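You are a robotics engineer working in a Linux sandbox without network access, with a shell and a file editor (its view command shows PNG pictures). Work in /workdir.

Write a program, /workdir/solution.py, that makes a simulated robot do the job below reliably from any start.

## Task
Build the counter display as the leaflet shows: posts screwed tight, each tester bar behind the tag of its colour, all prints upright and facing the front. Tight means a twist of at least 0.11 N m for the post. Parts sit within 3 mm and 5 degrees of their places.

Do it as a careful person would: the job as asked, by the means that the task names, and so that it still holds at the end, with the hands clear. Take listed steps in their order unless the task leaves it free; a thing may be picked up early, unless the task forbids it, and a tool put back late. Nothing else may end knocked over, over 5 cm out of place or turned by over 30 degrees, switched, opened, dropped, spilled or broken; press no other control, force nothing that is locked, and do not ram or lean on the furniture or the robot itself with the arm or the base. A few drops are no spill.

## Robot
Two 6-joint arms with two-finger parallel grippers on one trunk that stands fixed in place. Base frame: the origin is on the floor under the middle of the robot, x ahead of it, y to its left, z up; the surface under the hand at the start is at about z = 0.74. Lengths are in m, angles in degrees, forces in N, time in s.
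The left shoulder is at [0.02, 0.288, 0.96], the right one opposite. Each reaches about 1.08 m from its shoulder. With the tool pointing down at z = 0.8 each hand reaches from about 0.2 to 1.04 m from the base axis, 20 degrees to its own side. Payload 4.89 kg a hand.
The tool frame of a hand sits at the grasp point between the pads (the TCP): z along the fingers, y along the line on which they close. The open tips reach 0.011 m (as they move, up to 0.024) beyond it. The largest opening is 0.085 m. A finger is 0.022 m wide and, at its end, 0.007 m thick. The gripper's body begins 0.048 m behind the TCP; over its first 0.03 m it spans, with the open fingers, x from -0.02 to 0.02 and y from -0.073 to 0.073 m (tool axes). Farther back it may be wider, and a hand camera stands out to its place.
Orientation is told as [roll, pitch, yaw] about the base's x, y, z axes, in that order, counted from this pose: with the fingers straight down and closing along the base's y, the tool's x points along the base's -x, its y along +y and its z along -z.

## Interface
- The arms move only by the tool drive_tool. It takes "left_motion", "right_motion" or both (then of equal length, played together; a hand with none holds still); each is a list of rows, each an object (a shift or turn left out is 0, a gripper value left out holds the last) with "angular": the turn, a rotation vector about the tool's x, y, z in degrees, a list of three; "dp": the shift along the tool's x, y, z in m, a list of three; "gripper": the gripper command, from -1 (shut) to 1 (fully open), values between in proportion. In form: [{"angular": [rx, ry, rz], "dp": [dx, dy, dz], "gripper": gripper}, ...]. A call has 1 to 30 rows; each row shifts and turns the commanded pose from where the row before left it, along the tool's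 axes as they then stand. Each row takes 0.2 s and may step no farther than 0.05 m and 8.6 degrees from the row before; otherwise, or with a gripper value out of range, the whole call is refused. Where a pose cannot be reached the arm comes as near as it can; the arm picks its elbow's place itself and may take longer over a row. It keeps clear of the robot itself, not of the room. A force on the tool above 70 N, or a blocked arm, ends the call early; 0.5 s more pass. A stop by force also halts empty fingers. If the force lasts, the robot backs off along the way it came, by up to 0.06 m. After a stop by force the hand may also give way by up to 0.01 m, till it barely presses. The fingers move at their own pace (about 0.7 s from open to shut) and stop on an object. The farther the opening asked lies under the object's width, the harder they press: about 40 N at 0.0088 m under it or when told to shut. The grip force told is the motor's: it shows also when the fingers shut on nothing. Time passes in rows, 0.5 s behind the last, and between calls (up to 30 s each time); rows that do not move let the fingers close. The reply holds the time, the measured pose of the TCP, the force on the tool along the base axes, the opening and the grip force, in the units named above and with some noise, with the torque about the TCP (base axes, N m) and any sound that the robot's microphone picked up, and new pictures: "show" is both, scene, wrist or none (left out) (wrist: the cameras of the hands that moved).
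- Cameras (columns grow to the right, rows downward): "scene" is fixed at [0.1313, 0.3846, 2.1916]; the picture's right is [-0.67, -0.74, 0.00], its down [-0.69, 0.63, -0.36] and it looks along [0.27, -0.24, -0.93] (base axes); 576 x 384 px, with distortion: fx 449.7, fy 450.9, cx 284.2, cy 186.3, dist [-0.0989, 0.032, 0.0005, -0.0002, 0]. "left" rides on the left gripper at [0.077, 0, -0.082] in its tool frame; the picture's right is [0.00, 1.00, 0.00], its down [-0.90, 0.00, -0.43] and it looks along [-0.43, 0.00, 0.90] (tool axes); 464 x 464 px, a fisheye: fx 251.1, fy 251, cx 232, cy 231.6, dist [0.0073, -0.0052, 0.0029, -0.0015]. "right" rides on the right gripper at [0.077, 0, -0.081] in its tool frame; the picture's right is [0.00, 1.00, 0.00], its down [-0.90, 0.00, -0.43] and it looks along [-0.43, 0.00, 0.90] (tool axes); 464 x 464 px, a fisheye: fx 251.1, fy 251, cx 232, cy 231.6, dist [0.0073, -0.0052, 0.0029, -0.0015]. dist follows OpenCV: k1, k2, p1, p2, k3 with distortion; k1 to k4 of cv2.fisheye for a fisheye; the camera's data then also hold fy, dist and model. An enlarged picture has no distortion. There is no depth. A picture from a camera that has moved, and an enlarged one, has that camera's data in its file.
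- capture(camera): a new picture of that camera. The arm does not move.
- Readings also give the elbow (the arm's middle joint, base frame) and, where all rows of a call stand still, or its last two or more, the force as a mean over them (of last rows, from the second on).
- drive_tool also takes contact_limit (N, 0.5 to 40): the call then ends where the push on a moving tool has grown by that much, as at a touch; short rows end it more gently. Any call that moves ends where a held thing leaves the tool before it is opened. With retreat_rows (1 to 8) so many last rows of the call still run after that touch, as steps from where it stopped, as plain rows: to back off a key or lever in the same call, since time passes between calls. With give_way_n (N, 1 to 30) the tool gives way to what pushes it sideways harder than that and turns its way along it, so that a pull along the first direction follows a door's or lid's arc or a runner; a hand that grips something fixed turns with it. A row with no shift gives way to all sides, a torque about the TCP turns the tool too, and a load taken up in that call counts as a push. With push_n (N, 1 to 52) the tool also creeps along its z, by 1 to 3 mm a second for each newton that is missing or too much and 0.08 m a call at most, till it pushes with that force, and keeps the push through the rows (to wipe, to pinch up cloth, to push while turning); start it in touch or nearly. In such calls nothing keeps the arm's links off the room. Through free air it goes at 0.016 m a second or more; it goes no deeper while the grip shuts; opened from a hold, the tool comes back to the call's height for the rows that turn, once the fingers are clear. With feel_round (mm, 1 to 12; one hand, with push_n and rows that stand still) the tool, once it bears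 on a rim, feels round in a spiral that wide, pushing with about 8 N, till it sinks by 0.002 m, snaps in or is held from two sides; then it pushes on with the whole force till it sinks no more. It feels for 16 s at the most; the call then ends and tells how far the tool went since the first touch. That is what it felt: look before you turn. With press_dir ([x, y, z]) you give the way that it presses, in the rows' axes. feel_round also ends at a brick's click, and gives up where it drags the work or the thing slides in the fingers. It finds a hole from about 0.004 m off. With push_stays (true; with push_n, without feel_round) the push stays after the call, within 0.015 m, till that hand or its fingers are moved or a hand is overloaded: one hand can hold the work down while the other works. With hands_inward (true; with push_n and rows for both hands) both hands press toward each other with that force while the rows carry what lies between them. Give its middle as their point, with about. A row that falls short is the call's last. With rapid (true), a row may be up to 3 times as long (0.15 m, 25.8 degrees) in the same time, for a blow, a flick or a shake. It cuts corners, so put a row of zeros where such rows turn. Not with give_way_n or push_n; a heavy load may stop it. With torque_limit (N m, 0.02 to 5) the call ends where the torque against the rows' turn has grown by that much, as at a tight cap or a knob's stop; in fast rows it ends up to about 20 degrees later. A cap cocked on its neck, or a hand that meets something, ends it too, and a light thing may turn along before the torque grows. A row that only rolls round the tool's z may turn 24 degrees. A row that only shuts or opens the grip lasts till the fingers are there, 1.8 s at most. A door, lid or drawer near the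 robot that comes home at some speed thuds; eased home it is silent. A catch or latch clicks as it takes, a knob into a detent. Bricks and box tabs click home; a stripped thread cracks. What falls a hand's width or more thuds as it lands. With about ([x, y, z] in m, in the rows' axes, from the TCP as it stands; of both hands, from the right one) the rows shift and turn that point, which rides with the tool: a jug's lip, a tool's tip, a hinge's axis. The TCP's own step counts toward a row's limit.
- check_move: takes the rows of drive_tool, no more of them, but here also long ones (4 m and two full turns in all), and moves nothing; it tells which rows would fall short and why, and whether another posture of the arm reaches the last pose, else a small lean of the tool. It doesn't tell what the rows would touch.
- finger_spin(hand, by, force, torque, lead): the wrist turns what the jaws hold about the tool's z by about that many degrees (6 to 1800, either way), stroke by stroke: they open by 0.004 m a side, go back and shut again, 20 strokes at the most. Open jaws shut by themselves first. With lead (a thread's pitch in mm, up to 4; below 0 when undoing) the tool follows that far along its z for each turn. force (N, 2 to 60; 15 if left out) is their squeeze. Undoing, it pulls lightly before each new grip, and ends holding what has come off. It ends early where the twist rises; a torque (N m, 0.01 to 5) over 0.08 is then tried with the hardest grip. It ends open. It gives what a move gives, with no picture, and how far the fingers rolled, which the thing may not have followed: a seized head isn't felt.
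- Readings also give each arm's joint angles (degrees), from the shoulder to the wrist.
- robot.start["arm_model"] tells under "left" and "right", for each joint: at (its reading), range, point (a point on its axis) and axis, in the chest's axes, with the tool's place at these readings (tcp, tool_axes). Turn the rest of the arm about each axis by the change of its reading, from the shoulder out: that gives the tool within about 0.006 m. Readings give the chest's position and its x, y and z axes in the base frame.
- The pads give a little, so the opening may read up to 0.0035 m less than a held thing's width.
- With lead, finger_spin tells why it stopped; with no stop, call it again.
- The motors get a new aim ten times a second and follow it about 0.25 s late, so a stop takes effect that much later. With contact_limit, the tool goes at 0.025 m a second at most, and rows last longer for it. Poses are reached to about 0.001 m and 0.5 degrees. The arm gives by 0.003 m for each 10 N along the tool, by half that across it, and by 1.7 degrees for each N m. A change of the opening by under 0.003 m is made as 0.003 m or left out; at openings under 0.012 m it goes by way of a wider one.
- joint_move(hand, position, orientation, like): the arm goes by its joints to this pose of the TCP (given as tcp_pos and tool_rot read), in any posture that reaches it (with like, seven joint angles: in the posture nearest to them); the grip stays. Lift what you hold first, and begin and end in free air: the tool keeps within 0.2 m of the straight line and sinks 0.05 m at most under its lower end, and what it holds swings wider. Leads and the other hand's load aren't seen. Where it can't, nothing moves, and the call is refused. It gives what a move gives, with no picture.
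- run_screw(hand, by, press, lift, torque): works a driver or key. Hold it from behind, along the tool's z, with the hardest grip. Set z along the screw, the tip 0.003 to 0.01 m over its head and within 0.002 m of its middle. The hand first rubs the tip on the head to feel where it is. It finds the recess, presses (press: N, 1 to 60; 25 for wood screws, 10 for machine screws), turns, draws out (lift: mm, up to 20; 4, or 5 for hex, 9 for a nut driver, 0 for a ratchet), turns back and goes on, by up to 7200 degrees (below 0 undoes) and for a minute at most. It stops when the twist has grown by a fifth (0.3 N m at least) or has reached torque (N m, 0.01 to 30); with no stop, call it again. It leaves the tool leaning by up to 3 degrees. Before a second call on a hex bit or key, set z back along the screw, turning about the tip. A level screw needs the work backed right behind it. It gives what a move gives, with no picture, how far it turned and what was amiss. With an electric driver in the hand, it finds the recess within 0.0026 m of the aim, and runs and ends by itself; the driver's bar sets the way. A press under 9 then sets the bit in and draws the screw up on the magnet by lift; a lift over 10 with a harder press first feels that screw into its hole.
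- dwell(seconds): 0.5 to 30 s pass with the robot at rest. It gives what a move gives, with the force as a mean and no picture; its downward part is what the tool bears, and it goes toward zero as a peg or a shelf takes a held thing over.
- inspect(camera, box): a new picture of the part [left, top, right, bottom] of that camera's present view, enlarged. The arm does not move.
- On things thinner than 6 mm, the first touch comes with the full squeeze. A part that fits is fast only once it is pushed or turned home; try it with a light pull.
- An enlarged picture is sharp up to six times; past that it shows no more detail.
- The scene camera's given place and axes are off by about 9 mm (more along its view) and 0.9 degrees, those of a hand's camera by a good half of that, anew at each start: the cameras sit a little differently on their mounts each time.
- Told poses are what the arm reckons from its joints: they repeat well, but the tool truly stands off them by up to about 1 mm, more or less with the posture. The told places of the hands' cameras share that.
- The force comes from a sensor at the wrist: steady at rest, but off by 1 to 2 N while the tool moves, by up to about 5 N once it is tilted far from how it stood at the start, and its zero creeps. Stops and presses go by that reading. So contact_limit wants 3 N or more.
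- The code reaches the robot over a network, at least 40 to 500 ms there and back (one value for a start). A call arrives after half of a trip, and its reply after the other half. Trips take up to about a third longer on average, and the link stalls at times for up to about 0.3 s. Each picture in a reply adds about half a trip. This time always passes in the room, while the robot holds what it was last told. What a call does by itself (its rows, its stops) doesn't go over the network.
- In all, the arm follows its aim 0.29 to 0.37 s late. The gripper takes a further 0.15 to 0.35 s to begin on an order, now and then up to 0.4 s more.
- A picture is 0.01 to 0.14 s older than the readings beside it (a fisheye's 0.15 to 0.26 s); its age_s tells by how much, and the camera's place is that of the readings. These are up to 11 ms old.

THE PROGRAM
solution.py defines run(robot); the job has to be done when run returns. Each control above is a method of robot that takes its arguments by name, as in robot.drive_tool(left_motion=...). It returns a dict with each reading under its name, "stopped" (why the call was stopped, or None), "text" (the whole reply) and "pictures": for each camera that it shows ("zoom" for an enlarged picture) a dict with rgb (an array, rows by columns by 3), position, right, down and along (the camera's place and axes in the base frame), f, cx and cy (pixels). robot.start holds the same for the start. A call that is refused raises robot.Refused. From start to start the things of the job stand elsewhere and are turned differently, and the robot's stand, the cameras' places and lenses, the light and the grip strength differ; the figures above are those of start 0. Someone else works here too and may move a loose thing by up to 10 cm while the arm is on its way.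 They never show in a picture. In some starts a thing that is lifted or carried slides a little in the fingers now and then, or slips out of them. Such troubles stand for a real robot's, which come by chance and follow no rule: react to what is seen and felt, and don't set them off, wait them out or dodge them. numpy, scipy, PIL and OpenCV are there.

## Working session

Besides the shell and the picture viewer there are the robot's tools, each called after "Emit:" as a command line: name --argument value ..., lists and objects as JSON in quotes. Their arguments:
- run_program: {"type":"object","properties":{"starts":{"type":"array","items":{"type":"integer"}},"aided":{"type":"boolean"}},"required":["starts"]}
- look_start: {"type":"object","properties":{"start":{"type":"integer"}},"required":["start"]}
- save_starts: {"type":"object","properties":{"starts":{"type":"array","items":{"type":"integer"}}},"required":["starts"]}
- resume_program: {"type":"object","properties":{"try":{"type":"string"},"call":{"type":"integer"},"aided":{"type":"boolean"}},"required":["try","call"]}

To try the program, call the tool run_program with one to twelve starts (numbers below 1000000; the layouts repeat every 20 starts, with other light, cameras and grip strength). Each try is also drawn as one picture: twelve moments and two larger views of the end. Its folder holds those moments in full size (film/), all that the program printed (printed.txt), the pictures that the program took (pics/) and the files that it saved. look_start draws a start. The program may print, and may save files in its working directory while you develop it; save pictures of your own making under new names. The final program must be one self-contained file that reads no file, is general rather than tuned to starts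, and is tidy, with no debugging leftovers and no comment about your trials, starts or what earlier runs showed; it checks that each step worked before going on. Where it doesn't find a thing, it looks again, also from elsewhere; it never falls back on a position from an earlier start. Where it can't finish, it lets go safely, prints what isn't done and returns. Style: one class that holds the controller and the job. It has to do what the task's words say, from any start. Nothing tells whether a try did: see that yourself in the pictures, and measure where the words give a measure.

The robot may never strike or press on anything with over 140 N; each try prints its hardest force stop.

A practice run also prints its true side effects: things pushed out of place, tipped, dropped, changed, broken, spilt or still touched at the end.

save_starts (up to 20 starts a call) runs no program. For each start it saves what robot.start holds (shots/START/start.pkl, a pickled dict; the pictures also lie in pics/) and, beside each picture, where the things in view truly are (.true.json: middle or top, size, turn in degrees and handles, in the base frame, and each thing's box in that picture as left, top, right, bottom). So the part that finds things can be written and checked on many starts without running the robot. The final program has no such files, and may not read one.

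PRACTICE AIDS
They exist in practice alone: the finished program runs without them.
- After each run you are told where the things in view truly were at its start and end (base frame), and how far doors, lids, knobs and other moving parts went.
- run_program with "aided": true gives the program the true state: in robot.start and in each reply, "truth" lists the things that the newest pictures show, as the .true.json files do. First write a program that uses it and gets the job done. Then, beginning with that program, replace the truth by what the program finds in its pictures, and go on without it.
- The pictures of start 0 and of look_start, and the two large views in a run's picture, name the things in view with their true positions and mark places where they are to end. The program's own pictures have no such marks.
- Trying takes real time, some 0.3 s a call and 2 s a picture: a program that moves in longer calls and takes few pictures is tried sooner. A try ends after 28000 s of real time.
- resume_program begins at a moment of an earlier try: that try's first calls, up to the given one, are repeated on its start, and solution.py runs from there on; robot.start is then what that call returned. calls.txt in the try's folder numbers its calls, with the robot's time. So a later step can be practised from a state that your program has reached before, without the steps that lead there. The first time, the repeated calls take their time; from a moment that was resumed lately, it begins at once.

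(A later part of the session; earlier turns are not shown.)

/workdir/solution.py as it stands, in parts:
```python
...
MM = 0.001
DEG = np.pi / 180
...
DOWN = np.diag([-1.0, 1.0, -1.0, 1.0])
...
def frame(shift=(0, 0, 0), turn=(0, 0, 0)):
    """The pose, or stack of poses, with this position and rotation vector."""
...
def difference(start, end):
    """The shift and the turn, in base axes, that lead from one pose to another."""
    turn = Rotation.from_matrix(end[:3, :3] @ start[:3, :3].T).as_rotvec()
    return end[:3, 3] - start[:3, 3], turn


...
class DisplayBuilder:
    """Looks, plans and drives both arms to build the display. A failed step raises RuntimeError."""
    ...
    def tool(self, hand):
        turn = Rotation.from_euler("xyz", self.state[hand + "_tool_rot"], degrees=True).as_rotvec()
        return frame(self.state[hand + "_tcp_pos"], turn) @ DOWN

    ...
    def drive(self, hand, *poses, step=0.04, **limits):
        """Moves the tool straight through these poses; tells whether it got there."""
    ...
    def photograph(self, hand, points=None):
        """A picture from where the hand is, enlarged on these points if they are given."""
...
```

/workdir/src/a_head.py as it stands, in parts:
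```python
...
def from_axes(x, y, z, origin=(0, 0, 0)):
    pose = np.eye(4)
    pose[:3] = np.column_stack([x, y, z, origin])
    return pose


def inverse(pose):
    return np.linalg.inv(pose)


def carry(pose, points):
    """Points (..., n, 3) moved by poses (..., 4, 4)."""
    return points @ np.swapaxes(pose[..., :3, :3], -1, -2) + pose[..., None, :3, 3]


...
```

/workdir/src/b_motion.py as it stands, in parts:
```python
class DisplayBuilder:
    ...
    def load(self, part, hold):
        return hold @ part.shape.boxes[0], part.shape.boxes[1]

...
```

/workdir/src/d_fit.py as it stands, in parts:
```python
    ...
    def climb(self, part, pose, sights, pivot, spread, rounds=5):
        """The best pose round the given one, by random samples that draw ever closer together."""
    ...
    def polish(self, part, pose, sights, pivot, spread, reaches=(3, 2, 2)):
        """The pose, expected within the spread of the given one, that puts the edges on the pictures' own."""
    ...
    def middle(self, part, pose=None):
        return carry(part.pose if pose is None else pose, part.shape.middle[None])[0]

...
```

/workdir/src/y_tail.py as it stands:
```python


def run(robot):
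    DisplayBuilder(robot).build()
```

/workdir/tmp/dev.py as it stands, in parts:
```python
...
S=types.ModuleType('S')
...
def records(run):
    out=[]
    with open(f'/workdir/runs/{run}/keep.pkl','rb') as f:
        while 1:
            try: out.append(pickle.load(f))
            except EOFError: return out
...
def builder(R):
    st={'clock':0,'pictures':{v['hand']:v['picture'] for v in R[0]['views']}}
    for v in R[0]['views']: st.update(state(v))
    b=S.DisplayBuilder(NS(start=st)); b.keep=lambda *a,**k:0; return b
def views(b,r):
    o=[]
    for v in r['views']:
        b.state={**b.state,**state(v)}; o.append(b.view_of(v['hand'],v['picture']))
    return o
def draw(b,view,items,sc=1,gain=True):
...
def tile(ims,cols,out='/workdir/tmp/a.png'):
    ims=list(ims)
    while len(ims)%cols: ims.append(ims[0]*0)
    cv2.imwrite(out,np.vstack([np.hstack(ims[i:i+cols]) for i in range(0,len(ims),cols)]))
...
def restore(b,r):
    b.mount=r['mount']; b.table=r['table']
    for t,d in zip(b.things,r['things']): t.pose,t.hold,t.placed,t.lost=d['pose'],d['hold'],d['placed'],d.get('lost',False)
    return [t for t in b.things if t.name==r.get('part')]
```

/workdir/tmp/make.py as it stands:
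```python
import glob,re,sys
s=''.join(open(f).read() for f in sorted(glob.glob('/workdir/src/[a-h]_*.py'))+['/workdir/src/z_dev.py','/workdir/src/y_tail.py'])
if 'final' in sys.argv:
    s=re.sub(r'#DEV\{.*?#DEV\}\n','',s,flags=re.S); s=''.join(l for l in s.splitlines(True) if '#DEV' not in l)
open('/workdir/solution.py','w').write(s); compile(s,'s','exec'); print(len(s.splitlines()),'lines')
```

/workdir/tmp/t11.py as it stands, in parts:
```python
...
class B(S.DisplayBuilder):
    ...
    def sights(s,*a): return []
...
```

Emit:
run_program --starts '[61,62,63,64,65,66]' --aided true

```text
start 61: the program ran to its end; ended at 1468 s after 576 calls; force stops 0; side effects: none; picture: runs/021_start61/film.png
truly, at the start (base frame, m): stepped cheek middle [0.506, 0.425, 0.801], turned -84.0 degrees; stepped cheek middle [0.512, 0.379, 0.801], turned -84.0 degrees; display shelf middle [0.488, 0.586, 0.757], turned 6.0 degrees; tester soap bar middle [0.449, -0.125, 0.78], turned -90.0 degrees; scent tag middle [0.561, -0.226, 0.763], turned -90.0 degrees; tester soap bar middle [0.561, -0.125, 0.78], turned -90.0 degrees; scent tag middle [0.449, -0.226, 0.763], turned -90.0 degrees; display shelf middle [0.498, 0.499, 0.757], turned 6.0 degrees; tester soap bar middle [0.505, -0.125, 0.78], turned -90.0 degrees; scent tag middle [0.393, -0.226, 0.763], turned -90.0 degrees; tester soap bar middle [0.393, -0.125, 0.78], turned -90.0 degrees; scent tag middle [0.505, -0.226, 0.763], turned -90.0 degrees; header sign middle [0.71, -0.148, 0.791], turned -133.0 degrees; post middle [0.408, -0.293, 0.851], turned 90.0 degrees; post middle [0.488, -0.293, 0.851], turned 90.0 degrees; teal t-shirt middle [0.672, -0.498, 0.775], its own corners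 (two of the hem, then the upper outer ends) [[0.697, -0.558, 0.741], [0.65, -0.508, 0.741], [0.683, -0.393, 0.741], [0.711, -0.474, 0.741]], the middle of its top edge [0.693, -0.483, 0.817], 17% lying open
truly, at the end (base frame, m): stepped cheek middle [0.521, -0.007, 0.797], turned -90.0 degrees; stepped cheek middle [0.523, 0.265, 0.797], turned -90.0 degrees; display shelf middle [0.559, 0.129, 0.843], turned -90.0 degrees; tester soap bar middle [0.498, 0.193, 0.81], turned -90.0 degrees; scent tag middle [0.467, 0.193, 0.794], turned -90.0 degrees; tester soap bar middle [0.496, 0.064, 0.81], turned -91.0 degrees; scent tag middle [0.466, 0.065, 0.794], turned -90.0 degrees; display shelf middle [0.486, 0.129, 0.783], turned -90.0 degrees; tester soap bar middle [0.571, 0.192, 0.87], turned -90.0 degrees; scent tag middle [0.54, 0.192, 0.854], turned -90.0 degrees; tester soap bar middle [0.57, 0.065, 0.87], turned -90.0 degrees; scent tag middle [0.539, 0.065, 0.854], turned -90.0 degrees; header sign middle [0.626, 0.129, 0.994], turned -90.0 degrees; post middle [0.625, 0.019, 0.861], turned 70.0 degrees; post middle [0.626, 0.239, 0.861], turned -174.0 degrees; shelf board middle [0.499, 0.493, 0.75], turned -84.0 degrees
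cpu 314 pecks 93  TROUBLE the mint tag doesn't go into its seat  TROUBLE the mint tag doesn't go into its seat  TROUBLE no hand can take the charcoal tag to its place

start 62: the program ran to its end; ended at 1461 s after 686 calls; force stops 0; side effects: none; picture: runs/021_start62/film.png
truly, at the start (base frame, m): stepped cheek middle [0.657, 0.226, 0.801], turned -88.0 degrees; stepped cheek middle [0.659, 0.179, 0.801], turned -88.0 degrees; display shelf middle [0.605, 0.409, 0.757], turned -13.0 degrees; tester soap bar middle [0.599, -0.272, 0.78], turned -89.0 degrees; scent tag middle [0.713, -0.37, 0.763], turned -89.0 degrees; tester soap bar middle [0.711, -0.269, 0.78], turned -89.0 degrees; scent tag middle [0.601, -0.373, 0.763], turned -89.0 degrees; display shelf middle [0.655, 0.3, 0.757], turned 2.0 degrees; tester soap bar middle [0.655, -0.271, 0.78], turned -89.0 degrees; scent tag middle [0.545, -0.374, 0.763], turned -89.0 degrees; tester soap bar middle [0.543, -0.273, 0.78], turned -89.0 degrees; scent tag middle [0.657, -0.372, 0.763], turned -89.0 degrees; header sign middle [0.84, -0.301, 0.792], turned -44.0 degrees; post middle [0.562, -0.441, 0.851], turned 91.0 degrees; post middle [0.642, -0.439, 0.851], turned 91.0 degrees; goods board middle [0.659, -0.331, 0.751], turned -89.0 degrees
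truly, at the end (base frame, m): stepped cheek middle [0.666, -0.156, 0.797], turned -90.0 degrees; stepped cheek middle [0.667, 0.116, 0.797], turned -90.0 degrees; display shelf middle [0.703, -0.019, 0.843], turned -90.0 degrees; tester soap bar middle [0.599, -0.272, 0.78], turned -89.0 degrees; scent tag middle [0.609, 0.045, 0.794], turned -91.0 degrees; tester soap bar middle [0.711, -0.269, 0.78], turned -89.0 degrees; scent tag middle [0.537, -0.078, 0.753], turned 177.0 degrees; display shelf middle [0.629, -0.019, 0.783], turned -90.0 degrees; tester soap bar middle [0.655, -0.271, 0.78], turned -89.0 degrees; scent tag middle [0.545, -0.374, 0.763], turned -89.0 degrees; tester soap bar middle [0.543, -0.273, 0.78], turned -89.0 degrees; scent tag middle [0.657, -0.372, 0.763], turned -89.0 degrees; header sign middle [0.84, -0.301, 0.792], turned -44.0 degrees; post middle [0.771, -0.13, 0.861], turned 98.0 degrees; post middle [0.772, 0.09, 0.861], turned 125.0 degrees; room door lever middle [0.113, 0.622, 1.021], turned to -0.0 degrees (shut 0.0, open 40.0)
truly, parts that move: room door lever turns from 0 (shut) to 40 (open) degrees: -0 at the start, -0 to -0 on the way, -0 at the end
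Stopped: the rose tag doesn't go into its seat. Not done: rose tag, charcoal tag, oat tag, mint bar, rose bar, charcoal bar, oat bar, header
cpu 292 pecks 160  TROUBLE the rose tag doesn't go into its seat  !stop right None 0.0065 0.4  TROUBLE the rose tag doesn't go into its seat  !stop right None 0.0053 0.3  TROUBLE the rose tag doesn't go into its seat  !stop right None 0.0071 0.9

start 63: the program ran to its end; ended at 1084 s after 371 calls; force stops 0; side effects: none; picture: runs/021_start63/film.png
truly, at the start (base frame, m): stepped cheek middle [0.56, 0.258, 0.801], turned -85.0 degrees; stepped cheek middle [0.564, 0.212, 0.801], turned -85.0 degrees; display shelf middle [0.547, 0.42, 0.757], turned 5.0 degrees; tester soap bar middle [0.499, -0.275, 0.78], turned -90.0 degrees; scent tag middle [0.611, -0.376, 0.763], turned -90.0 degrees; tester soap bar middle [0.611, -0.275, 0.78], turned -90.0 degrees; scent tag middle [0.499, -0.376, 0.763], turned -90.0 degrees; display shelf middle [0.554, 0.332, 0.757], turned 5.0 degrees; tester soap bar middle [0.555, -0.275, 0.78], turned -90.0 degrees; scent tag middle [0.443, -0.376, 0.763], turned -90.0 degrees; tester soap bar middle [0.443, -0.275, 0.78], turned -90.0 degrees; scent tag middle [0.555, -0.376, 0.763], turned -90.0 degrees; header sign middle [0.738, -0.366, 0.791], turned -107.0 degrees; post middle [0.458, -0.443, 0.851], turned 90.0 degrees; post middle [0.538, -0.443, 0.851], turned 90.0 degrees; display base middle [0.593, -0.02, 0.756], turned -90.0 degrees
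truly, at the end (base frame, m): stepped cheek middle [0.57, -0.158, 0.797], turned -90.0 degrees; stepped cheek middle [0.573, 0.114, 0.797], turned -91.0 degrees; display shelf middle [0.608, -0.023, 0.843], turned -90.0 degrees; tester soap bar middle [0.547, 0.043, 0.81], turned -90.0 degrees; scent tag middle [0.516, 0.043, 0.794], turned -91.0 degrees; tester soap bar middle [0.544, -0.086, 0.81], turned -91.0 degrees; scent tag middle [0.514, -0.084, 0.794], turned -91.0 degrees; display shelf middle [0.535, -0.021, 0.783], turned -91.0 degrees; tester soap bar middle [0.619, 0.04, 0.87], turned -90.0 degrees; scent tag middle [0.588, 0.041, 0.854], turned -90.0 degrees; tester soap bar middle [0.618, -0.088, 0.87], turned -90.0 degrees; scent tag middle [0.587, -0.087, 0.854], turned -90.0 degrees; header sign middle [0.675, -0.023, 0.994], turned -90.0 degrees; post middle [0.674, -0.133, 0.861], turned 96.0 degrees; post middle [0.676, 0.087, 0.861], turned 64.0 degrees; shelf board middle [0.554, 0.326, 0.75], turned -85.0 degrees
cpu 269 pecks 22  !stop right None 0.0061 0.4

start 64: the program ran to its end; ended at 1397 s after 477 calls; force stops 0; side effects: none; picture: runs/021_start64/film.png
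truly, at the start (base frame, m): stepped cheek middle [0.565, 0.234, 0.801], turned -93.0 degrees; stepped cheek middle [0.562, 0.187, 0.801], turned -93.0 degrees; display shelf middle [0.59, 0.387, 0.757], turned -1.0 degrees; tester soap bar middle [0.499, -0.275, 0.78], turned -90.0 degrees; scent tag middle [0.611, -0.376, 0.763], turned -90.0 degrees; tester soap bar middle [0.611, -0.275, 0.78], turned -90.0 degrees; scent tag middle [0.499, -0.376, 0.763], turned -90.0 degrees; display shelf middle [0.426, 0.198, 0.757], turned -93.0 degrees; tester soap bar middle [0.555, -0.275, 0.78], turned -90.0 degrees; scent tag middle [0.443, -0.376, 0.763], turned -90.0 degrees; tester soap bar middle [0.443, -0.275, 0.78], turned -90.0 degrees; scent tag middle [0.555, -0.376, 0.763], turned -90.0 degrees; header sign middle [0.768, -0.362, 0.791], turned -168.0 degrees; post middle [0.458, -0.443, 0.851], turned 90.0 degrees; post middle [0.538, -0.443, 0.851], turned 90.0 degrees; goods board middle [0.558, -0.335, 0.751], turned -90.0 degrees
truly, at the end (base frame, m): stepped cheek middle [0.568, -0.158, 0.797], turned -90.0 degrees; stepped cheek middle [0.569, 0.114, 0.797], turned -90.0 degrees; display shelf middle [0.604, -0.022, 0.843], turned -90.0 degrees; tester soap bar middle [0.542, 0.041, 0.81], turned -90.0 degrees; scent tag middle [0.511, 0.041, 0.794], turned -91.0 degrees; tester soap bar middle [0.542, -0.087, 0.81], turned -90.0 degrees; scent tag middle [0.511, -0.086, 0.794], turned -90.0 degrees; display shelf middle [0.531, -0.022, 0.783], turned -90.0 degrees; tester soap bar middle [0.614, 0.041, 0.87], turned -90.0 degrees; scent tag middle [0.584, 0.041, 0.854], turned -90.0 degrees; tester soap bar middle [0.615, -0.087, 0.87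], turned -90.0 degrees; scent tag middle [0.584, -0.087, 0.854], turned -90.0 degrees; header sign middle [0.672, -0.022, 0.994], turned -90.0 degrees; post middle [0.673, -0.132, 0.861], turned 96.0 degrees; post middle [0.673, 0.089, 0.861], turned 91.0 degrees; shelf board middle [0.568, 0.302, 0.75], turned -93.0 degrees
cpu 401 pecks 23  TROUBLE no hand can take the charcoal tag to its place  TROUBLE the jaws didn't close on the charcoal tag

start 65: the program ran to its end; ended at 76 s after 24 calls; force stops 0; side effects: none; picture: runs/021_start65/film.png
truly, at the start (base frame, m): stepped cheek middle [0.694, 0.261, 0.801], turned -87.0 degrees; stepped cheek middle [0.696, 0.214, 0.801], turned -87.0 degrees; display shelf middle [0.685, 0.423, 0.757], turned 3.0 degrees; tester soap bar middle [0.649, -0.275, 0.78], turned -90.0 degrees; scent tag middle [0.761, -0.376, 0.763], turned -90.0 degrees; tester soap bar middle [0.761, -0.275, 0.78], turned -90.0 degrees; scent tag middle [0.649, -0.376, 0.763], turned -90.0 degrees; display shelf middle [0.69, 0.335, 0.757], turned 3.0 degrees; tester soap bar middle [0.705, -0.275, 0.78], turned -90.0 degrees; scent tag middle [0.593, -0.376, 0.763], turned -90.0 degrees; tester soap bar middle [0.593, -0.275, 0.78], turned -90.0 degrees; scent tag middle [0.705, -0.376, 0.763], turned -90.0 degrees; header sign middle [0.941, -0.301, 0.785], turned -93.0 degrees; post middle [0.608, -0.443, 0.851], turned 90.0 degrees; post middle [0.688, -0.443, 0.851], turned 90.0 degrees; display base middle [0.743, -0.02, 0.756], turned -90.0 degrees
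truly, at the end (base frame, m): stepped cheek middle [0.694, 0.261, 0.801], turned -87.0 degrees; stepped cheek middle [0.696, 0.214, 0.801], turned -87.0 degrees; display shelf middle [0.685, 0.423, 0.757], turned 3.0 degrees; tester soap bar middle [0.649, -0.275, 0.78], turned -90.0 degrees; scent tag middle [0.761, -0.376, 0.763], turned -90.0 degrees; tester soap bar middle [0.761, -0.275, 0.78], turned -90.0 degrees; scent tag middle [0.649, -0.376, 0.763], turned -90.0 degrees; display shelf middle [0.69, 0.335, 0.757], turned 3.0 degrees; tester soap bar middle [0.705, -0.275, 0.78], turned -90.0 degrees; scent tag middle [0.593, -0.376, 0.763], turned -90.0 degrees; tester soap bar middle [0.593, -0.275, 0.78], turned -90.0 degrees; scent tag middle [0.705, -0.376, 0.763], turned -90.0 degrees; header sign middle [0.941, -0.301, 0.785], turned -93.0 degrees; post middle [0.608, -0.443, 0.851], turned 90.0 degrees; post middle [0.688, -0.443, 0.851], turned 90.0 degrees; shelf board middle [0.69, 0.329, 0.75], turned -87.0 degrees
Stopped: no free way for the left hand. Not done: cheek, cheek, post, post, shelf, shelf, mint tag, rose tag, charcoal tag, oat tag, mint bar, rose bar, charcoal bar, oat bar, header
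The left hand stays where it is: no free way for the left hand.
cpu 12 pecks 0

start 66: the program ran to its end; ended at 1438 s after 486 calls; force stops 0; side effects: none; picture: runs/021_start66/film.png
truly, at the start (base frame, m): stepped cheek middle [0.569, 0.344, 0.801], turned -83.0 degrees; stepped cheek middle [0.574, 0.298, 0.801], turned -83.0 degrees; display shelf middle [0.548, 0.505, 0.757], turned 7.0 degrees; tester soap bar middle [0.502, -0.167, 0.78], turned -90.0 degrees; scent tag middle [0.613, -0.269, 0.763], turned -90.0 degrees; tester soap bar middle [0.614, -0.168, 0.78], turned -90.0 degrees; scent tag middle [0.501, -0.268, 0.763], turned -90.0 degrees; display shelf middle [0.559, 0.418, 0.757], turned 7.0 degrees; tester soap bar middle [0.558, -0.167, 0.78], turned -90.0 degrees; scent tag middle [0.445, -0.268, 0.763], turned -90.0 degrees; tester soap bar middle [0.446, -0.167, 0.78], turned -90.0 degrees; scent tag middle [0.557, -0.268, 0.763], turned -90.0 degrees; header sign middle [0.773, -0.175, 0.791], turned -155.0 degrees; post middle [0.46, -0.335, 0.851], turned 90.0 degrees; post middle [0.54, -0.335, 0.851], turned 90.0 degrees; display base middle [0.593, 0.08, 0.756], turned -90.0 degrees
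truly, at the end (base frame, m): stepped cheek middle [0.569, -0.057, 0.797], turned -90.0 degrees; stepped cheek middle [0.571, 0.215, 0.797], turned -90.0 degrees; display shelf middle [0.605, 0.078, 0.843], turned -90.0 degrees; tester soap bar middle [0.543, 0.141, 0.81], turned -90.0 degrees; scent tag middle [0.512, 0.143, 0.794], turned -91.0 degrees; tester soap bar middle [0.543, 0.016, 0.81], turned -90.0 degrees; scent tag middle [0.512, 0.014, 0.794], turned -90.0 degrees; display shelf middle [0.532, 0.079, 0.783], turned -90.0 degrees; tester soap bar middle [0.616, 0.141, 0.87], turned -90.0 degrees; scent tag middle [0.585, 0.142, 0.854], turned -90.0 degrees; tester soap bar middle [0.616, 0.013, 0.87], turned -90.0 degrees; scent tag middle [0.585, 0.014, 0.854], turned -90.0 degrees; header sign middle [0.674, 0.078, 0.994], turned -90.0 degrees; post middle [0.674, -0.032, 0.861], turned 95.0 degrees; post middle [0.675, 0.189, 0.861], turned 131.0 degrees; shelf board middle [0.56, 0.412, 0.75], turned -83.0 degrees
cpu 413 pecks 22  TROUBLE no hand can take the charcoal tag to its place  TROUBLE no hand can take the charcoal tag to its place  !stop left None 0.0052 0.5  !stop left None 0.0056 1.1  TROUBLE the rose bar can't be lined up with its place  TROUBLE the rose bar can't be passed to the right hand
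```

```bash
cd /workdir/runs; awk '/== mint tag/,/== rose tag/' 021_start61/log.txt | cut -c1-130 | awk 'NR<32 || !/peck/' | head -70; echo; awk '/== rose tag/,0' 021_start62/log.txt | cut -c1-130 | awk 'NR<26 || !/peck|push/' | head -50; echo; cat 021_start65/log.txt
```

```text
 821 == mint tag
 821  plan mint tag left cost 0.1 width 0.006 along [0. -0. -1.] [0. 0. 39.]
 829  follow mint tag 0.82 [1.3 -0.4 -0.6] [-0.1 -0.1 0.1] | err [1.9 0. 1.4] y-90.0 t0
 835  shut left 0.0061 34.1 [-2.4, -0.1, 0.0]
 842  hold mint tag 0.51 [1.6 0. 0.4] [0.9 0.3 0.3] | err [2.4 -0.4 0.3] y-90.0 t1
 842  follow shelf 0.58 [0.6 0.6 0.5] [0.1 -0. -0.] | err [2.6 -0.5 0.7] y-90.0 t0
 848  peck [0. 0.] [-0.3 0.2 10.4] [-0.8, -0.2, 0.1]
 851  peck [0.2 0.] [0. -0.6 10.7] [-1.7, -0.4, 0.1]
 854  peck [0.2 0.2] [0.6 0.3 11.6] [-0.2, -0.2, 0.8]
 856  peck [0.2 0.] [0.6 0.1 11.5] [-0.4, -0.4, 0.6]
 860  hold mint tag 0.51 [1.6 -0.3 -0.1] [0.4 0.3 -0.1] | err [2. -0.2 0.9] y-90.0 t0
 860  follow shelf 0.61 [-0.1 -0.1 -0.1] [0. -0. -0.1] | err [1.6 -0.6 0.6] y-90.0 t0
 866  peck [0. 0.] [-0.2 -0.4 10.7] [-1.4, 0.2, 0.1]
 868  peck [0.2 0.2] [0.5 0.6 11.7] [-0.3, -0.2, 0.7]
 871  peck [0. 0.2] [-0.2 -0.1 10.6] [-0.8, 0.0, 0.2]
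 874  peck [0.4 -0.2] [-0.6 -0.1 10.9] [-0.6, -0.3, 0.0]
 877  peck [0.4 -0.2] [1.7 -0.2 11.7] [-0.4, -0.5, 0.1]
 880  peck [0.4 -0.2] [-0.3 0. 10.6] [-1.2, -0.7, 0.1]
 882  peck [0.4 -0.2] [0.6 -0.9 11.6] [0.2, -0.3, 0.3]
 885  peck [0.4 0.] [0.1 0.6 11.] [-1.1, 0.0, 0.5]
 888  hold mint tag 0.51 [1.8 -0.4 -0.] [0.1 0. -0.1] | err [2.3 -0.2 1.] y-90.0 t1
 888  follow shelf 0.60 [0.2 0. -0.] [0. 0. -0.] | err [1.7 -0.5 0.6] y-90.0 t0
 894  peck [0. 0.] [-0.3 -0.4 10.8] [-1.0, -0.8, -0.1]
 897  peck [0.2 0.] [0.5 0.4 11.6] [0.1, -0.1, 0.0]
 900  peck [0. 0.] [-0.2 -0.2 11.1] [-1.1, -0.1, 0.2]
 902  peck [0.2 -0.2] [1.2 -0.2 11.5] [0.1, -0.2, 0.1]
 905  peck [0.2 -0.2] [-0.7 0.2 10.] [-1.4, -0.2, -0.8]
 908  peck [0.2 -0.2] [0.8 -0.4 11.6] [-0.6, -0.3, -0.1]
 911  peck [0. 0.2] [-0.3 0. 10.8] [-1.5, -0.4, 0.6]
 913  peck [0.2 -0.2] [0.4 -0.7 11.5] [-0.3, -0.5, -0.2]
 916  peck [0. 0.6] [-0. 1.1 11.] [-0.5, -0.5, -0.5]
 937  TROUBLE the mint tag doesn't go into its seat
 939  hold mint tag 0.48 [1.5 0.2 0.7] [0.7 -0. -0.3] | err [1.5 0.2 1.7] y-90.0 t1
 939  follow shelf 0.63 [0.1 0. -0.] [0. -0. 0.] | err [1.8 -0.5 0.6] y-90.0 t0
 956  hold mint tag 0.50 [1.6 -0.7 -0.5] [-0.1 -0.3 -0.1] | err [1.9 0.3 1.4] y-90.0 t1
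 956  follow shelf 0.62 [0. 0.1 0.1] [0. -0. 0.] | err [1.8 -0.4 0.7] y-90.0 t0
 985  hold mint tag 0.50 [1.8 0.2 0.1] [0.7 0.1 -0.1] | err [2.1 1.2 1.] y-90.0 t1
 985  follow shelf 0.62 [-0. 0. -0.1] [-0. -0. -0.] | err [1.8 -0.4 0.5] y-90.0 t0
1035  TROUBLE the mint tag doesn't go into its seat
1036  hold mint tag 0.51 [1.5 -0.7 -0.4] [0.7 -0.1 -0.] | err [1.4 0.1 1.6] y-90.0 t2
1036  follow shelf 0.62 [0.1 -0.3 -0.1] [0. 0. 0.1] | err [1.9 0.3 0.4] y-90.0 t0
1054  hold mint tag 0.51 [1.6 -1. -0.9] [-0.2 -0.1 -0.] | err [1.8 -0.4 0.3] y-90.0 t2
1054  follow shelf 0.62 [0. 0. 0.1] [0. -0. -0.] | err [1.9 0.3 0.5] y-90.0 t0
1083  hold mint tag 0.48 [1.7 -0.5 -0.1] [0.2 -0.2 -0.3] | err [1.4 -0.6 0.2] y-90.0 t1
1083  follow shelf 0.60 [0. -0.1 -0.] [0. -0. 0.] | err [1.9 0.3 0.5] y-90.0 t0
1094  push [-1. -0.2 0.8] [-0.5, -0.2, 0.7]
1098  follow shelf 0.60 [-0.3 -0.5 -0.6] [-0. 0. -0.2] | err [1.6 -0.2 -0.1] y-90.0 t0
1098  seated mint tag 0.70 [0.2 0.5 1.1] [0.3 0. -0.3] | err [1.9 0.3 1.5] y-90.0 t0
1098 == rose tag

 919 == rose tag
 919  plan rose tag right cost 0.4 width 0.006 along [0. -0. -1.] [0. 0. 39.]
 927  follow rose tag 0.78 [-0.1 -0.3 1.1] [-0. -0. -0.3] | err [-0.6 -0.8 2.7] y-89.0 t0
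 933  shut right 0.006 42.8 [0.3, 0.9, 0.7]
 939  hold rose tag 0.51 [-0.2 -2.8 6.8] [0.2 0.5 0.] | err [-1. -3.4 8.6] y-90.0 t1
 939  follow shelf 0.62 [0.2 0.1 0.5] [-0.1 0. -0.] | err [-0.2 -1. 2.7] y-90.0 t0
 942  hold rose tag 0.49 [-0.3 -0.4 0.9] [0.3 0.2 0.] | err [-1.1 -4.3 10.3] y-90.0 t0
 942  follow shelf 0.65 [0.3 -0.1 -0.4] [-0.1 0. -0.1] | err [0.1 -1.1 2.3] y-90.0 t0
 947  peck [0. 0.] [0.8 0.6 19.3] [0.1, 0.4, 1.5]
 949  peck [0. 0.] [-0.3 0.1 19.5] [-0.1, 0.7, 0.5]
 952  peck [0.2 -0.2] [0.4 -0.7 19.4] [-0.1, 0.7, 1.1]
 954  peck [0. -0.2] [-0.1 0.3 19.3] [0.1, 0.4, 1.5]
 958  hold rose tag 0.46 [-0.5 0.7 -1.4] [-0.1 -0.2 0.3] | err [-0.8 -3.3 8.8] y-89.0 t1
 958  follow shelf 0.62 [-0.2 0.3 -0.2] [-0.1 0. 0.] | err [-0.1 -0.8 2.1] y-90.0 t0
 963  peck [0. 0.] [0.1 0.4 18.2] [0.3, 0.9, 1.9]
 965  peck [-0.2 -0.2] [0. -1.2 17.7] [0.7, -0.1, 1.2]
 968  peck [-0.2 -0.2] [-0.3 -0.2 18.3] [0.3, 0.7, 0.3]
 970  peck [0.4 -0.2] [0.4 0.6 18.2] [-0.6, 0.5, 1.1]
 973  peck [0.4 -0.4] [0.4 -1.1 17.4] [0.3, 0.1, 1.4]
 975  peck [0.4 -0.2] [0.1 0.2 18.3] [0.1, 0.4, 1.2]
 978  peck [-0.4 0.4] [0. 0.5 18.1] [0.1, 0.1, 1.3]
 980  peck [-0.6 0.2] [-0.8 -0.4 17.8] [0.2, -0.1, 0.8]
 983  hold rose tag 0.44 [-0.6 0.2 -0.9] [-0.4 -0.2 0.2] | err [-1.2 -3.3 7.7] y-90.0 t1
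 983  follow shelf 0.61 [-0. 0.6 0.1] [-0.1 0. -0.] | err [-0.2 -1.1 2.2] y-90.0 t0
 988  peck [0. 0.] [0.2 0.4 17.1] [-0.3, 0.3, 3.0]
1028  TROUBLE the rose tag doesn't go into its seat
1029  hold rose tag 0.45 [-0.3 -0.2 0.4] [0.1 -0.2 0.] | err [-0.9 -3.9 8.6] y-90.0 t1
1029  follow shelf 0.59 [0.4 -0.2 -0.3] [-0.1 0. -0.1] | err [0.2 -1.3 1.9] y-90.0 t0
1045  hold rose tag 0.41 [-0.4 1.1 -1.9] [-0.3 0. 0.] | err [-1. -3. 6.8] y-90.0 t1
1045  follow shelf 0.62 [0.1 0.2 0.1] [-0. 0. 0.1] | err [-0.7 -1.2 2.1] y-90.0 t0
1071  hold rose tag 0.48 [-0.9 -2.8 6.1] [0.2 -0.1 -0.1] | err [-1.8 -6. 13.1] y-90.0 t1
1071  follow shelf 0.61 [-0.3 0.1 0.] [0. 0. -0.1] | err [0. -1.1 2.1] y-90.0 t0
1074  hold rose tag 0.48 [-0.2 0.3 -0.9] [0.2 -0.4 -0.] | err [-1.2 -5.2 12.2] y-90.0 t1
1074  follow shelf 0.62 [0. 0.1 0.1] [0. 0. 0.] | err [0. -1. 2.1] y-90.0 t0
1078  !stop right None 0.0065 0.4
1118  TROUBLE the rose tag doesn't go into its seat
1119  hold rose tag 0.47 [-0.4 0.6 -1.8] [0.4 -0.5 0.] | err [-0.6 -4.2 10.8] y-90.0 t0
1119  follow shelf 0.63 [0.3 0.1 -0.2] [-0. 0. 0.] | err [-0.7 -0.9 2.] y-90.0 t0
1123  !stop right None 0.0053 0.3
1134  hold rose tag 0.46 [-0.5 0.4 -0.9] [-0.1 -0.2 0.] | err [-0.5 -4.3 10.] y-90.0 t1
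1134  follow shelf 0.62 [0.2 -0. -0.1] [-0. -0. -0.] | err [-0.5 -0.9 1.9] y-90.0 t0
1160  hold rose tag 0.43 [-0.6 0.3 -0.7] [-0.1 0. -0.1] | err [-0.1 -3.6 9.4] y-90.0 t1
1160  follow shelf 0.63 [0.3 0.1 0.2] [-0. -0. 0.] | err [-0.2 -0.8 2.] y-90.0 t0
1205  TROUBLE the rose tag doesn't go into its seat
1206  hold rose tag 0.46 [-1.1 -8.8 3.9] [-0.4 0. -0.] | err [-1.3 -12.4 13.5] y-90.0 t0
1206  follow shelf 0.60 [-0.2 -0.2 -0.1] [0. -0. -0.] | err [-0.4 -1. 2.] y-90.0 t0
1209  hold rose tag 0.48 [-0.3 3.7 6.6] [-0. -0.5 0.1] | err [-0.5 -8.6 20.] y-90.0 t0
1209  follow shelf 0.60 [0.2 0.4 -0.1] [0. -0. -0.] | err [-0.2 -0.6 1.9] y-90.0 t0
1212  hold rose tag 0.46 [-0.2 0.7 -0.7] [0.1 -0.5 0.] | err [-1.2 -8.6 19.] y-90.0 t0
1212  follow shelf 0.61 [-0. -0.4 0.2] [0. -0. 0.] | err [-0.3 -1. 2.1] y-90.0 t0

   0  base 0.70 [750.3 -16. 751.4] [0. -0. -0.4]
  30  calibrated left [1.45 -0.64 -0.7 0.73 0.4 -0.39 -0.37 -0.21 0.84 0. 0. 0.11] 0.181 [0.7429 -0.0203 0.7401]
  58  calibrated right [-0.81 0.18 1.93 -0.39 -0.02 0.3 0.05 0.04 0.4 0. 0. 0.02] 0.16 [0.744 -0.0195 0.7421]
```

```bash
cd /workdir/runs; tail -8 021_start65/calls.txt | cut -c1-300; ls 021_start65/pics | tail -3; cat 021_start65/pics/$(ls 021_start65/pics | grep json | tail -1) | head -c 600; echo; awk '$2>836 && $2<862' 021_start61/calls.txt | cut -c1-200 | head; grep -n " 84[0-9]\.[0-9]" 021_start61/calls.txt | cut -c1-200
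```

```text
17 58.0 s drive_tool
18 58.2 s inspect
19 60.6 s drive_tool
20 66.5 s drive_tool
21 71.2 s drive_tool
22 71.3 s capture
23 75.6 s drive_tool
24 75.7 s capture
030_left.png
033_left.json
033_left.png
{"position": [0.7846, 0.1764, 1.0697], "right": [-0.7836, 0.4232, 0.4548], "down": [0.6168, 0.617, 0.4887], "along": [-0.0738, 0.6634, -0.7445], "f": 251.1, "cx": 232.0, "cy": 231.6, "fy": 251.0, "dist": [0.0073, -0.0052, 0.0029, -0.0015], "model": "fisheye", "age_s": 0.217}
212 837.2 s drive_tool
213 842.4 s drive_tool
214 842.5 s capture
215 842.8 s inspect
216 845.2 s drive_tool
217 846.8 s drive_tool
218 848.4 s drive_tool
219 849.8 s drive_tool
220 851.2 s drive_tool
221 852.6 s drive_tool
213:213 842.4 s drive_tool
214:214 842.5 s capture
215:215 842.8 s inspect
216:216 845.2 s drive_tool
217:217 846.8 s drive_tool
218:218 848.4 s drive_tool
219:219 849.8 s drive_tool
```

```bash
cd /workdir; cat > tmp/t15.py <<'E'
from dev import *
ims=[]
for run,name in (('021_start62','rose tag'),('021_start62','mint tag'),('021_start61','mint tag')):
  R=records(run); b=builder(R)
  H=[r for r in R if r['name']=='hover' and r['part']==name]
  for r in H[:2 if name=='rose tag' else 1]:
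    p=restore(b,r)[0]; V=views(b,r)
    ims.append(cv2.resize(draw(b,V[1],[(p,p.pose)]),None,fx=1.5,fy=1.5))
tile(ims,2)
E
cd tmp; python t15.py
```

```text
(no output)
```

View /workdir/tmp/a.png

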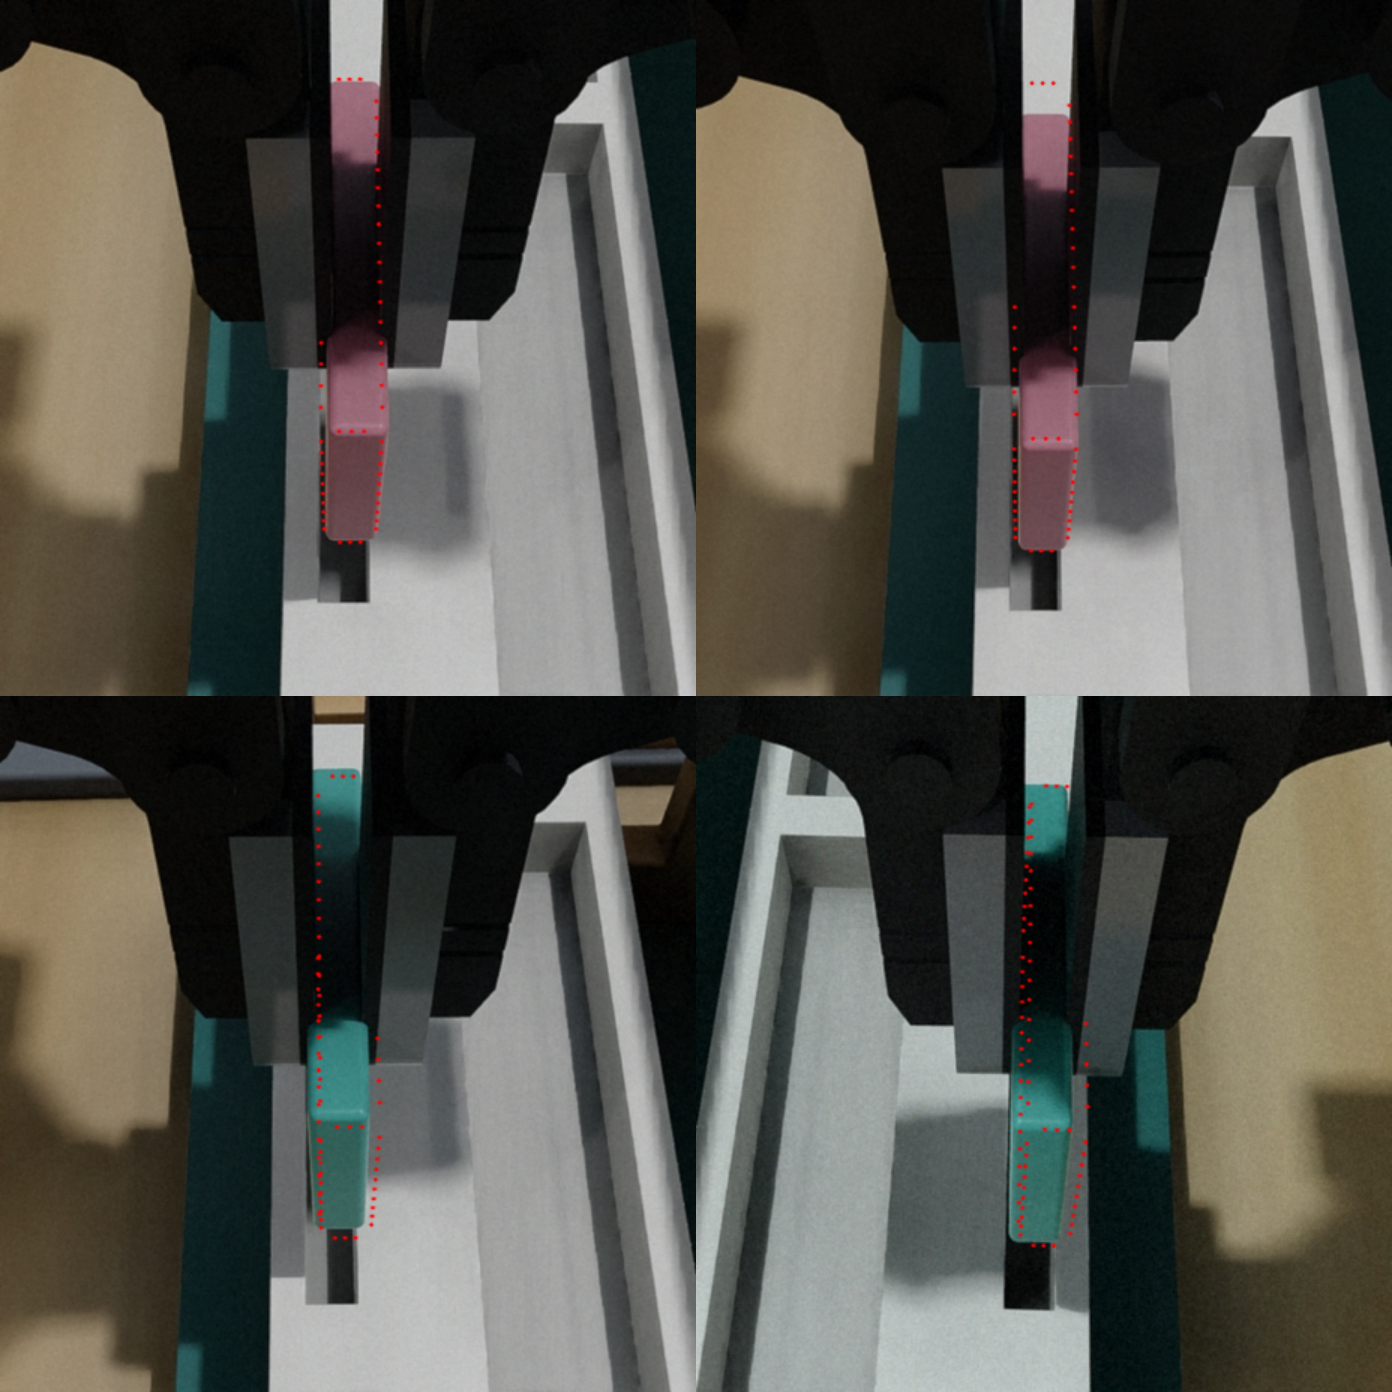

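```bash
cd /workdir; cat > tmp/exp_tail.py <<'E'


def run(robot):
    b = DisplayBuilder(robot)
    np.set_printoptions(precision=2, suppress=True)
    for hand, y in (("left", 0.2), ("right", -0.3)):
        def show(tag):
            t = b.tool(hand)
            v = b.photograph(hand)
            b.state = robot.dwell(seconds=1.5)
            t2 = b.tool(hand)
            v2 = b.photograph(hand)
            d = lambda a, c: "%s%s" % (difference(a, c)[0] / MM, np.degrees(difference(a, c)[1]))
            print(hand, tag, "goal>read", d(goal, t), "read>cam", d(t, v.tool), "read>read2", d(t, t2), "read2>cam2", d(t2, v2.tool))
        for yaw in (0, 90, -90):
            goal = frame((0.5, y, 1.0), yaw * DEG * Z) @ DOWN
            b.drive(hand, goal); show(yaw)
            goal = frame(-0.02 * Z) @ goal
            b.drive(hand, goal, step=0.01); show("down")
        b.drive(hand, frame((0.5, 2 * y, 1.05)) @ DOWN)
E
cat src/[a-h]_*.py src/z_dev.py tmp/exp_tail.py > solution.py
```

```text
(no output)
```

Emit:
run_program --starts '[61]' --aided true

```text
start 61: the program ran to its end; ended at 75 s after 50 calls; force stops 0; side effects: none; picture: runs/022_start61/film.png
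truly, at the start (base frame, m): stepped cheek middle [0.506, 0.425, 0.801], turned -84.0 degrees; stepped cheek middle [0.512, 0.379, 0.801], turned -84.0 degrees; display shelf middle [0.488, 0.586, 0.757], turned 6.0 degrees; tester soap bar middle [0.449, -0.125, 0.78], turned -90.0 degrees; scent tag middle [0.561, -0.226, 0.763], turned -90.0 degrees; tester soap bar middle [0.561, -0.125, 0.78], turned -90.0 degrees; scent tag middle [0.449, -0.226, 0.763], turned -90.0 degrees; display shelf middle [0.498, 0.499, 0.757], turned 6.0 degrees; tester soap bar middle [0.505, -0.125, 0.78], turned -90.0 degrees; scent tag middle [0.393, -0.226, 0.763], turned -90.0 degrees; tester soap bar middle [0.393, -0.125, 0.78], turned -90.0 degrees; scent tag middle [0.505, -0.226, 0.763], turned -90.0 degrees; header sign middle [0.71, -0.148, 0.791], turned -133.0 degrees; post middle [0.408, -0.293, 0.851], turned 90.0 degrees; post middle [0.488, -0.293, 0.851], turned 90.0 degrees; teal t-shirt middle [0.672, -0.498, 0.775], its own corners (two of the hem, then the upper outer ends) [[0.697, -0.558, 0.741], [0.65, -0.508, 0.741], [0.683, -0.393, 0.741], [0.711, -0.474, 0.741]], the middle of its top edge [0.693, -0.483, 0.817], 17% lying open
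truly, at the end (base frame, m): stepped cheek middle [0.506, 0.425, 0.801], turned -84.0 degrees; stepped cheek middle [0.512, 0.379, 0.801], turned -84.0 degrees; display shelf middle [0.488, 0.586, 0.757], turned 6.0 degrees; tester soap bar middle [0.449, -0.125, 0.78], turned -90.0 degrees; scent tag middle [0.561, -0.226, 0.763], turned -90.0 degrees; tester soap bar middle [0.561, -0.125, 0.78], turned -90.0 degrees; scent tag middle [0.449, -0.226, 0.763], turned -90.0 degrees; display shelf middle [0.498, 0.499, 0.757], turned 6.0 degrees; tester soap bar middle [0.505, -0.125, 0.78], turned -90.0 degrees; scent tag middle [0.393, -0.226, 0.763], turned -90.0 degrees; tester soap bar middle [0.393, -0.125, 0.78], turned -90.0 degrees; header sign middle [0.71, -0.148, 0.791], turned -133.0 degrees; post middle [0.408, -0.293, 0.851], turned 90.0 degrees; post middle [0.488, -0.293, 0.851], turned 90.0 degrees; left box-seven latch middle [0.553, -0.811, 0.862], turned to 170.0 degrees (shut 0.0, open 170.0); shelf board middle [0.499, 0.493, 0.75], turned -84.0 degrees
truly, parts that move: left box-seven latch turns from 0 (shut) to 170 (open) degrees: 170 at the start, 170 to 170 on the way, 170 at the end
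left 0 goal>read [-0.4 -0.1 -0.2][0. 0. 0.] read>cam [ 0.01 -0.09  0.21][ 0.   -0.01  0.01] read>read2 [-0.1 -0.1  0. ][0. 0. 0.] read2>cam2 [0.09 0.01 0.2 ][0.01 0.01 0.01]
left down goal>read [-0.3 -0.2 -0.2][0. 0. 0.] read>cam [ 0.16 -0.04 -0.02][-0.01  0.02 -0.02] read>read2 [0.  0.  0.1][0. 0. 0.] read2>cam2 [ 0.16 -0.04 -0.12][-0.01  0.02 -0.02]
left 90 goal>read [ 0.  -0.8 -0.4][ 0.   0.  -0.1] read>cam [-0.52 -1.21 -0.1 ][-0.07 -0.19 -0.05] read>read2 [0. 0. 0.][0. 0. 0.] read2>cam2 [-0.51 -1.21 -0.1 ][-0.07 -0.19 -0.06]
left down goal>read [ 0.  -0.8 -0.2][ 0.   0.  -0.1] read>cam [-0.26 -1.4   0.01][-0.07 -0.23 -0.07] read>read2 [0.  0.  0.1][0. 0. 0.] read2>cam2 [-0.27 -1.4   0.01][-0.07 -0.22 -0.07]
left -90 goal>read [-0.2 -0.3  0.2][-0.1  0.2  0.2] read>cam [ 1.87 -0.82 -0.27][ 0.15 -0.13  0.  ] read>read2 [0.  0.  0.1][0. 0. 0.] read2>cam2 [ 1.89 -0.82 -0.37][ 0.15 -0.13  0.02]
left down goal>read [ 0.2 -0.5  0.2][-0.2  0.2  0.2] read>cam [ 1.68 -0.5  -0.09][ 0.27 -0.13  0.01] read>read2 [0. 0. 0.][0.1 0.  0. ] read2>cam2 [ 1.67 -0.5  -0.09][ 0.17 -0.13  0.  ]
right 0 goal>read [-0.3 -0.3 -0.3][0.  0.  0.1] read>cam [0.09 0.02 0.3 ][0.01 0.01 0.01] read>read2 [0.1 0.  0. ][0. 0. 0.] read2>cam2 [-0.02  0.02  0.28][0.01 0.01 0.01]
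right down goal>read [ 0.1 -0.3  0.5][0.  0.  0.1] read>cam [-0.32  0.    0.08][0.   0.01 0.  ] read>read2 [-0.1  0.   0. ][0. 0. 0.] read2>cam2 [-0.13  0.    0.07][0.   0.02 0.  ]
right 90 goal>read [-0.2 -0.3 -0.4][ 0.1 -0.  -0.1] read>cam [ 0.42 -0.58  0.12][-0.09 -0.17 -0.  ] read>read2 [ 0.   0.  -0.1][0.  0.1 0. ] read2>cam2 [ 0.44 -0.58  0.12][-0.09 -0.27 -0.02]
right down goal>read [-0.1 -0.2 -0.3][ 0.1 -0.  -0.1] read>cam [ 0.74 -0.99  0.3 ][-0.1  -0.16 -0.02] read>read2 [0. 0. 0.][0. 0. 0.] read2>cam2 [ 0.74 -0.99  0.3 ][-0.1  -0.16 -0.02]
right -90 goal>read [-0.4  0.   0.5][-0.1  0.1 -0.2] read>cam [0.78 0.49 0.2 ][ 0.17 -0.07  0.03] read>read2 [0. 0. 0.][0. 0. 0.] read2>cam2 [0.8  0.49 0.2 ][ 0.17 -0.06  0.04]
right down goal>read [-0.1 -0.1  1.1][-0.1  0.1 -0.2] read>cam [ 0.53  0.68 -0.18][ 0.16 -0.07  0.06] read>read2 [-0.1  0.   0. ][0. 0. 0.] read2>cam2 [ 0.62  0.68 -0.18][ 0.16 -0.07  0.06]
```

```bash
cd /workdir/tmp; python make.py; cat > t17.py <<'E'
from dev import *
from scipy.spatial.transform import Rotation
np.set_printoptions(precision=3)
for h in ('left','right'):
    L=[]
    for i in range(20):
        st=pickle.load(open(f'../shots/{i}/start.pkl','rb')); p=st['pictures'][h]
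        tool=S.frame(st[h+'_tcp_pos'],Rotation.from_euler('xyz',st[h+'_tool_rot'],degrees=True).as_rotvec())@S.DOWN
        M=S.inverse(tool)@S.from_axes(*(p[k] for k in ('right','down','along','position')))
        L.append([*M[:3,3]*1000,*Rotation.from_matrix(M[:3,:3]).as_euler('zyx',degrees=True)])
    L=np.array(L); print(h,L.mean(0),L.std(0)); print(L[:4])
E
python t17.py
```

```text
1434 lines
left [ 76.752   0.032 -81.281  89.97  -25.474   0.017] [0.97  0.685 0.384 0.082 0.051 0.089]
[[ 77.3    -0.8   -81.4    90.04  -25.525  -0.064]
 [ 75.9    -0.4   -81.4    89.993 -25.486   0.062]
 [ 77.3     0.4   -81.5    89.941 -25.43   -0.1  ]
 [ 76.6     0.6   -81.2    89.828 -25.499  -0.057]]
right [ 76.788   0.097 -82.817  89.978 -25.483   0.019] [0.38  0.358 0.232 0.068 0.053 0.057]
[[ 76.9    -0.7   -83.2    90.046 -25.563  -0.05 ]
 [ 76.5     0.3   -82.3    90.025 -25.519   0.069]
 [ 76.8     0.244 -82.7    90.024 -25.404  -0.022]
 [ 76.9     0.6   -83.     89.875 -25.504  -0.035]]
```

```bash
cd /workdir/tmp; cat > t18.py <<'E'
from dev import *
from scipy.spatial.transform import Rotation
MM,DEG=S.MM,S.DEG
a=np.radians(25.48); along=np.array([-np.sin(a),0,np.cos(a)])
M0=S.from_axes(S.Y,np.cross(along,S.Y),along,(0.0768,0,-0.082))
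for run in ('021_start61','021_start62','021_start63','021_start64','021_start66','020_start48'):
  R=records(run); b=builder(R); seen=set(); out={'left':[],'right':[]}
  for r in R:
    if r['name']!='hover' or r['part'].split()[-1] not in('tag','cheek','shelf','header'): continue
    restore(b,r); p=[t for t in b.things if t.name==r['part'] and not t.placed][0]
    if id(p) in seen: continue
    seen.add(id(p))
    V=views(b,r); tool=V[-1].tool; sg=b.sights(V,p); piv=tool@S.frame(0.015*S.Z)
    near=np.array([1.5 * MM, 1.5 * MM, 1.5 * MM, 0.4 * DEG, 1.5 * DEG, 0.4 * DEG])
    f=b.climb(p,tool@p.hold,sg,piv,near*(.5,1,.5,1,.3,1)); f=b.polish(p,f,sg,piv,near)
    nom=V[0].told@S.inverse(M0)
    m=b.middle(p,f) if p.kind!='cheek' else S.carry(f,np.array([[.022,0,.072]]))[0]
    out[r['hand']].append([S.carry(S.inverse(t),m[None])[0,1]*1000 for t in (tool,nom)])
  for h in out:
    o=np.array(out[h]); print(run,h,len(o),o.mean(0),o.std(0),'mount',(S.difference(S.frame(S.LENS),b.mount[h]@S.frame(S.LENS))[0]*1000))
E
python t18.py
```

```text
021_start61 left 5 [-0.    1.07] [0.11 0.12] mount [0.82 4.48 4.16]
021_start61 right 4 [0.15 0.26] [0.14 0.14] mount [ 3.52  1.11 -4.63]
021_start62 left 4 [0.57 0.42] [0.12 0.12] mount [-2.19  2.27  3.13]
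021_start62 right 2 [0.28 0.44] [0.11 0.16] mount [-1.98  2.39 -0.12]
021_start63 left 4 [-0.76  0.  ] [0.09 0.09] mount [ 1.78 -1.64 -3.81]
021_start63 right 5 [-0.37  0.19] [0.18 0.18] mount [ 2.43 -4.19 -3.43]
021_start64 left 4 [-0.52 -0.14] [0.09 0.09] mount [ 1.21 -4.36 -0.24]
021_start64 right 5 [0.03 0.46] [0.14 0.14] mount [ 6.3  -4.69 -7.69]
021_start66 left 4 [-0.63 -0.33] [0.21 0.21] mount [0.51 5.35 3.46]
021_start66 right 5 [-0.13  0.2 ] [0.16 0.21] mount [ 0.7  -0.01 -1.4 ]
020_start48 left 5 [-0.25 -0.14] [0.03 0.03] mount [-7.12 -0.36 -6.55]
020_start48 right 4 [0.27 0.75] [0.13 0.13] mount [-3.77 -0.67  2.06]
```

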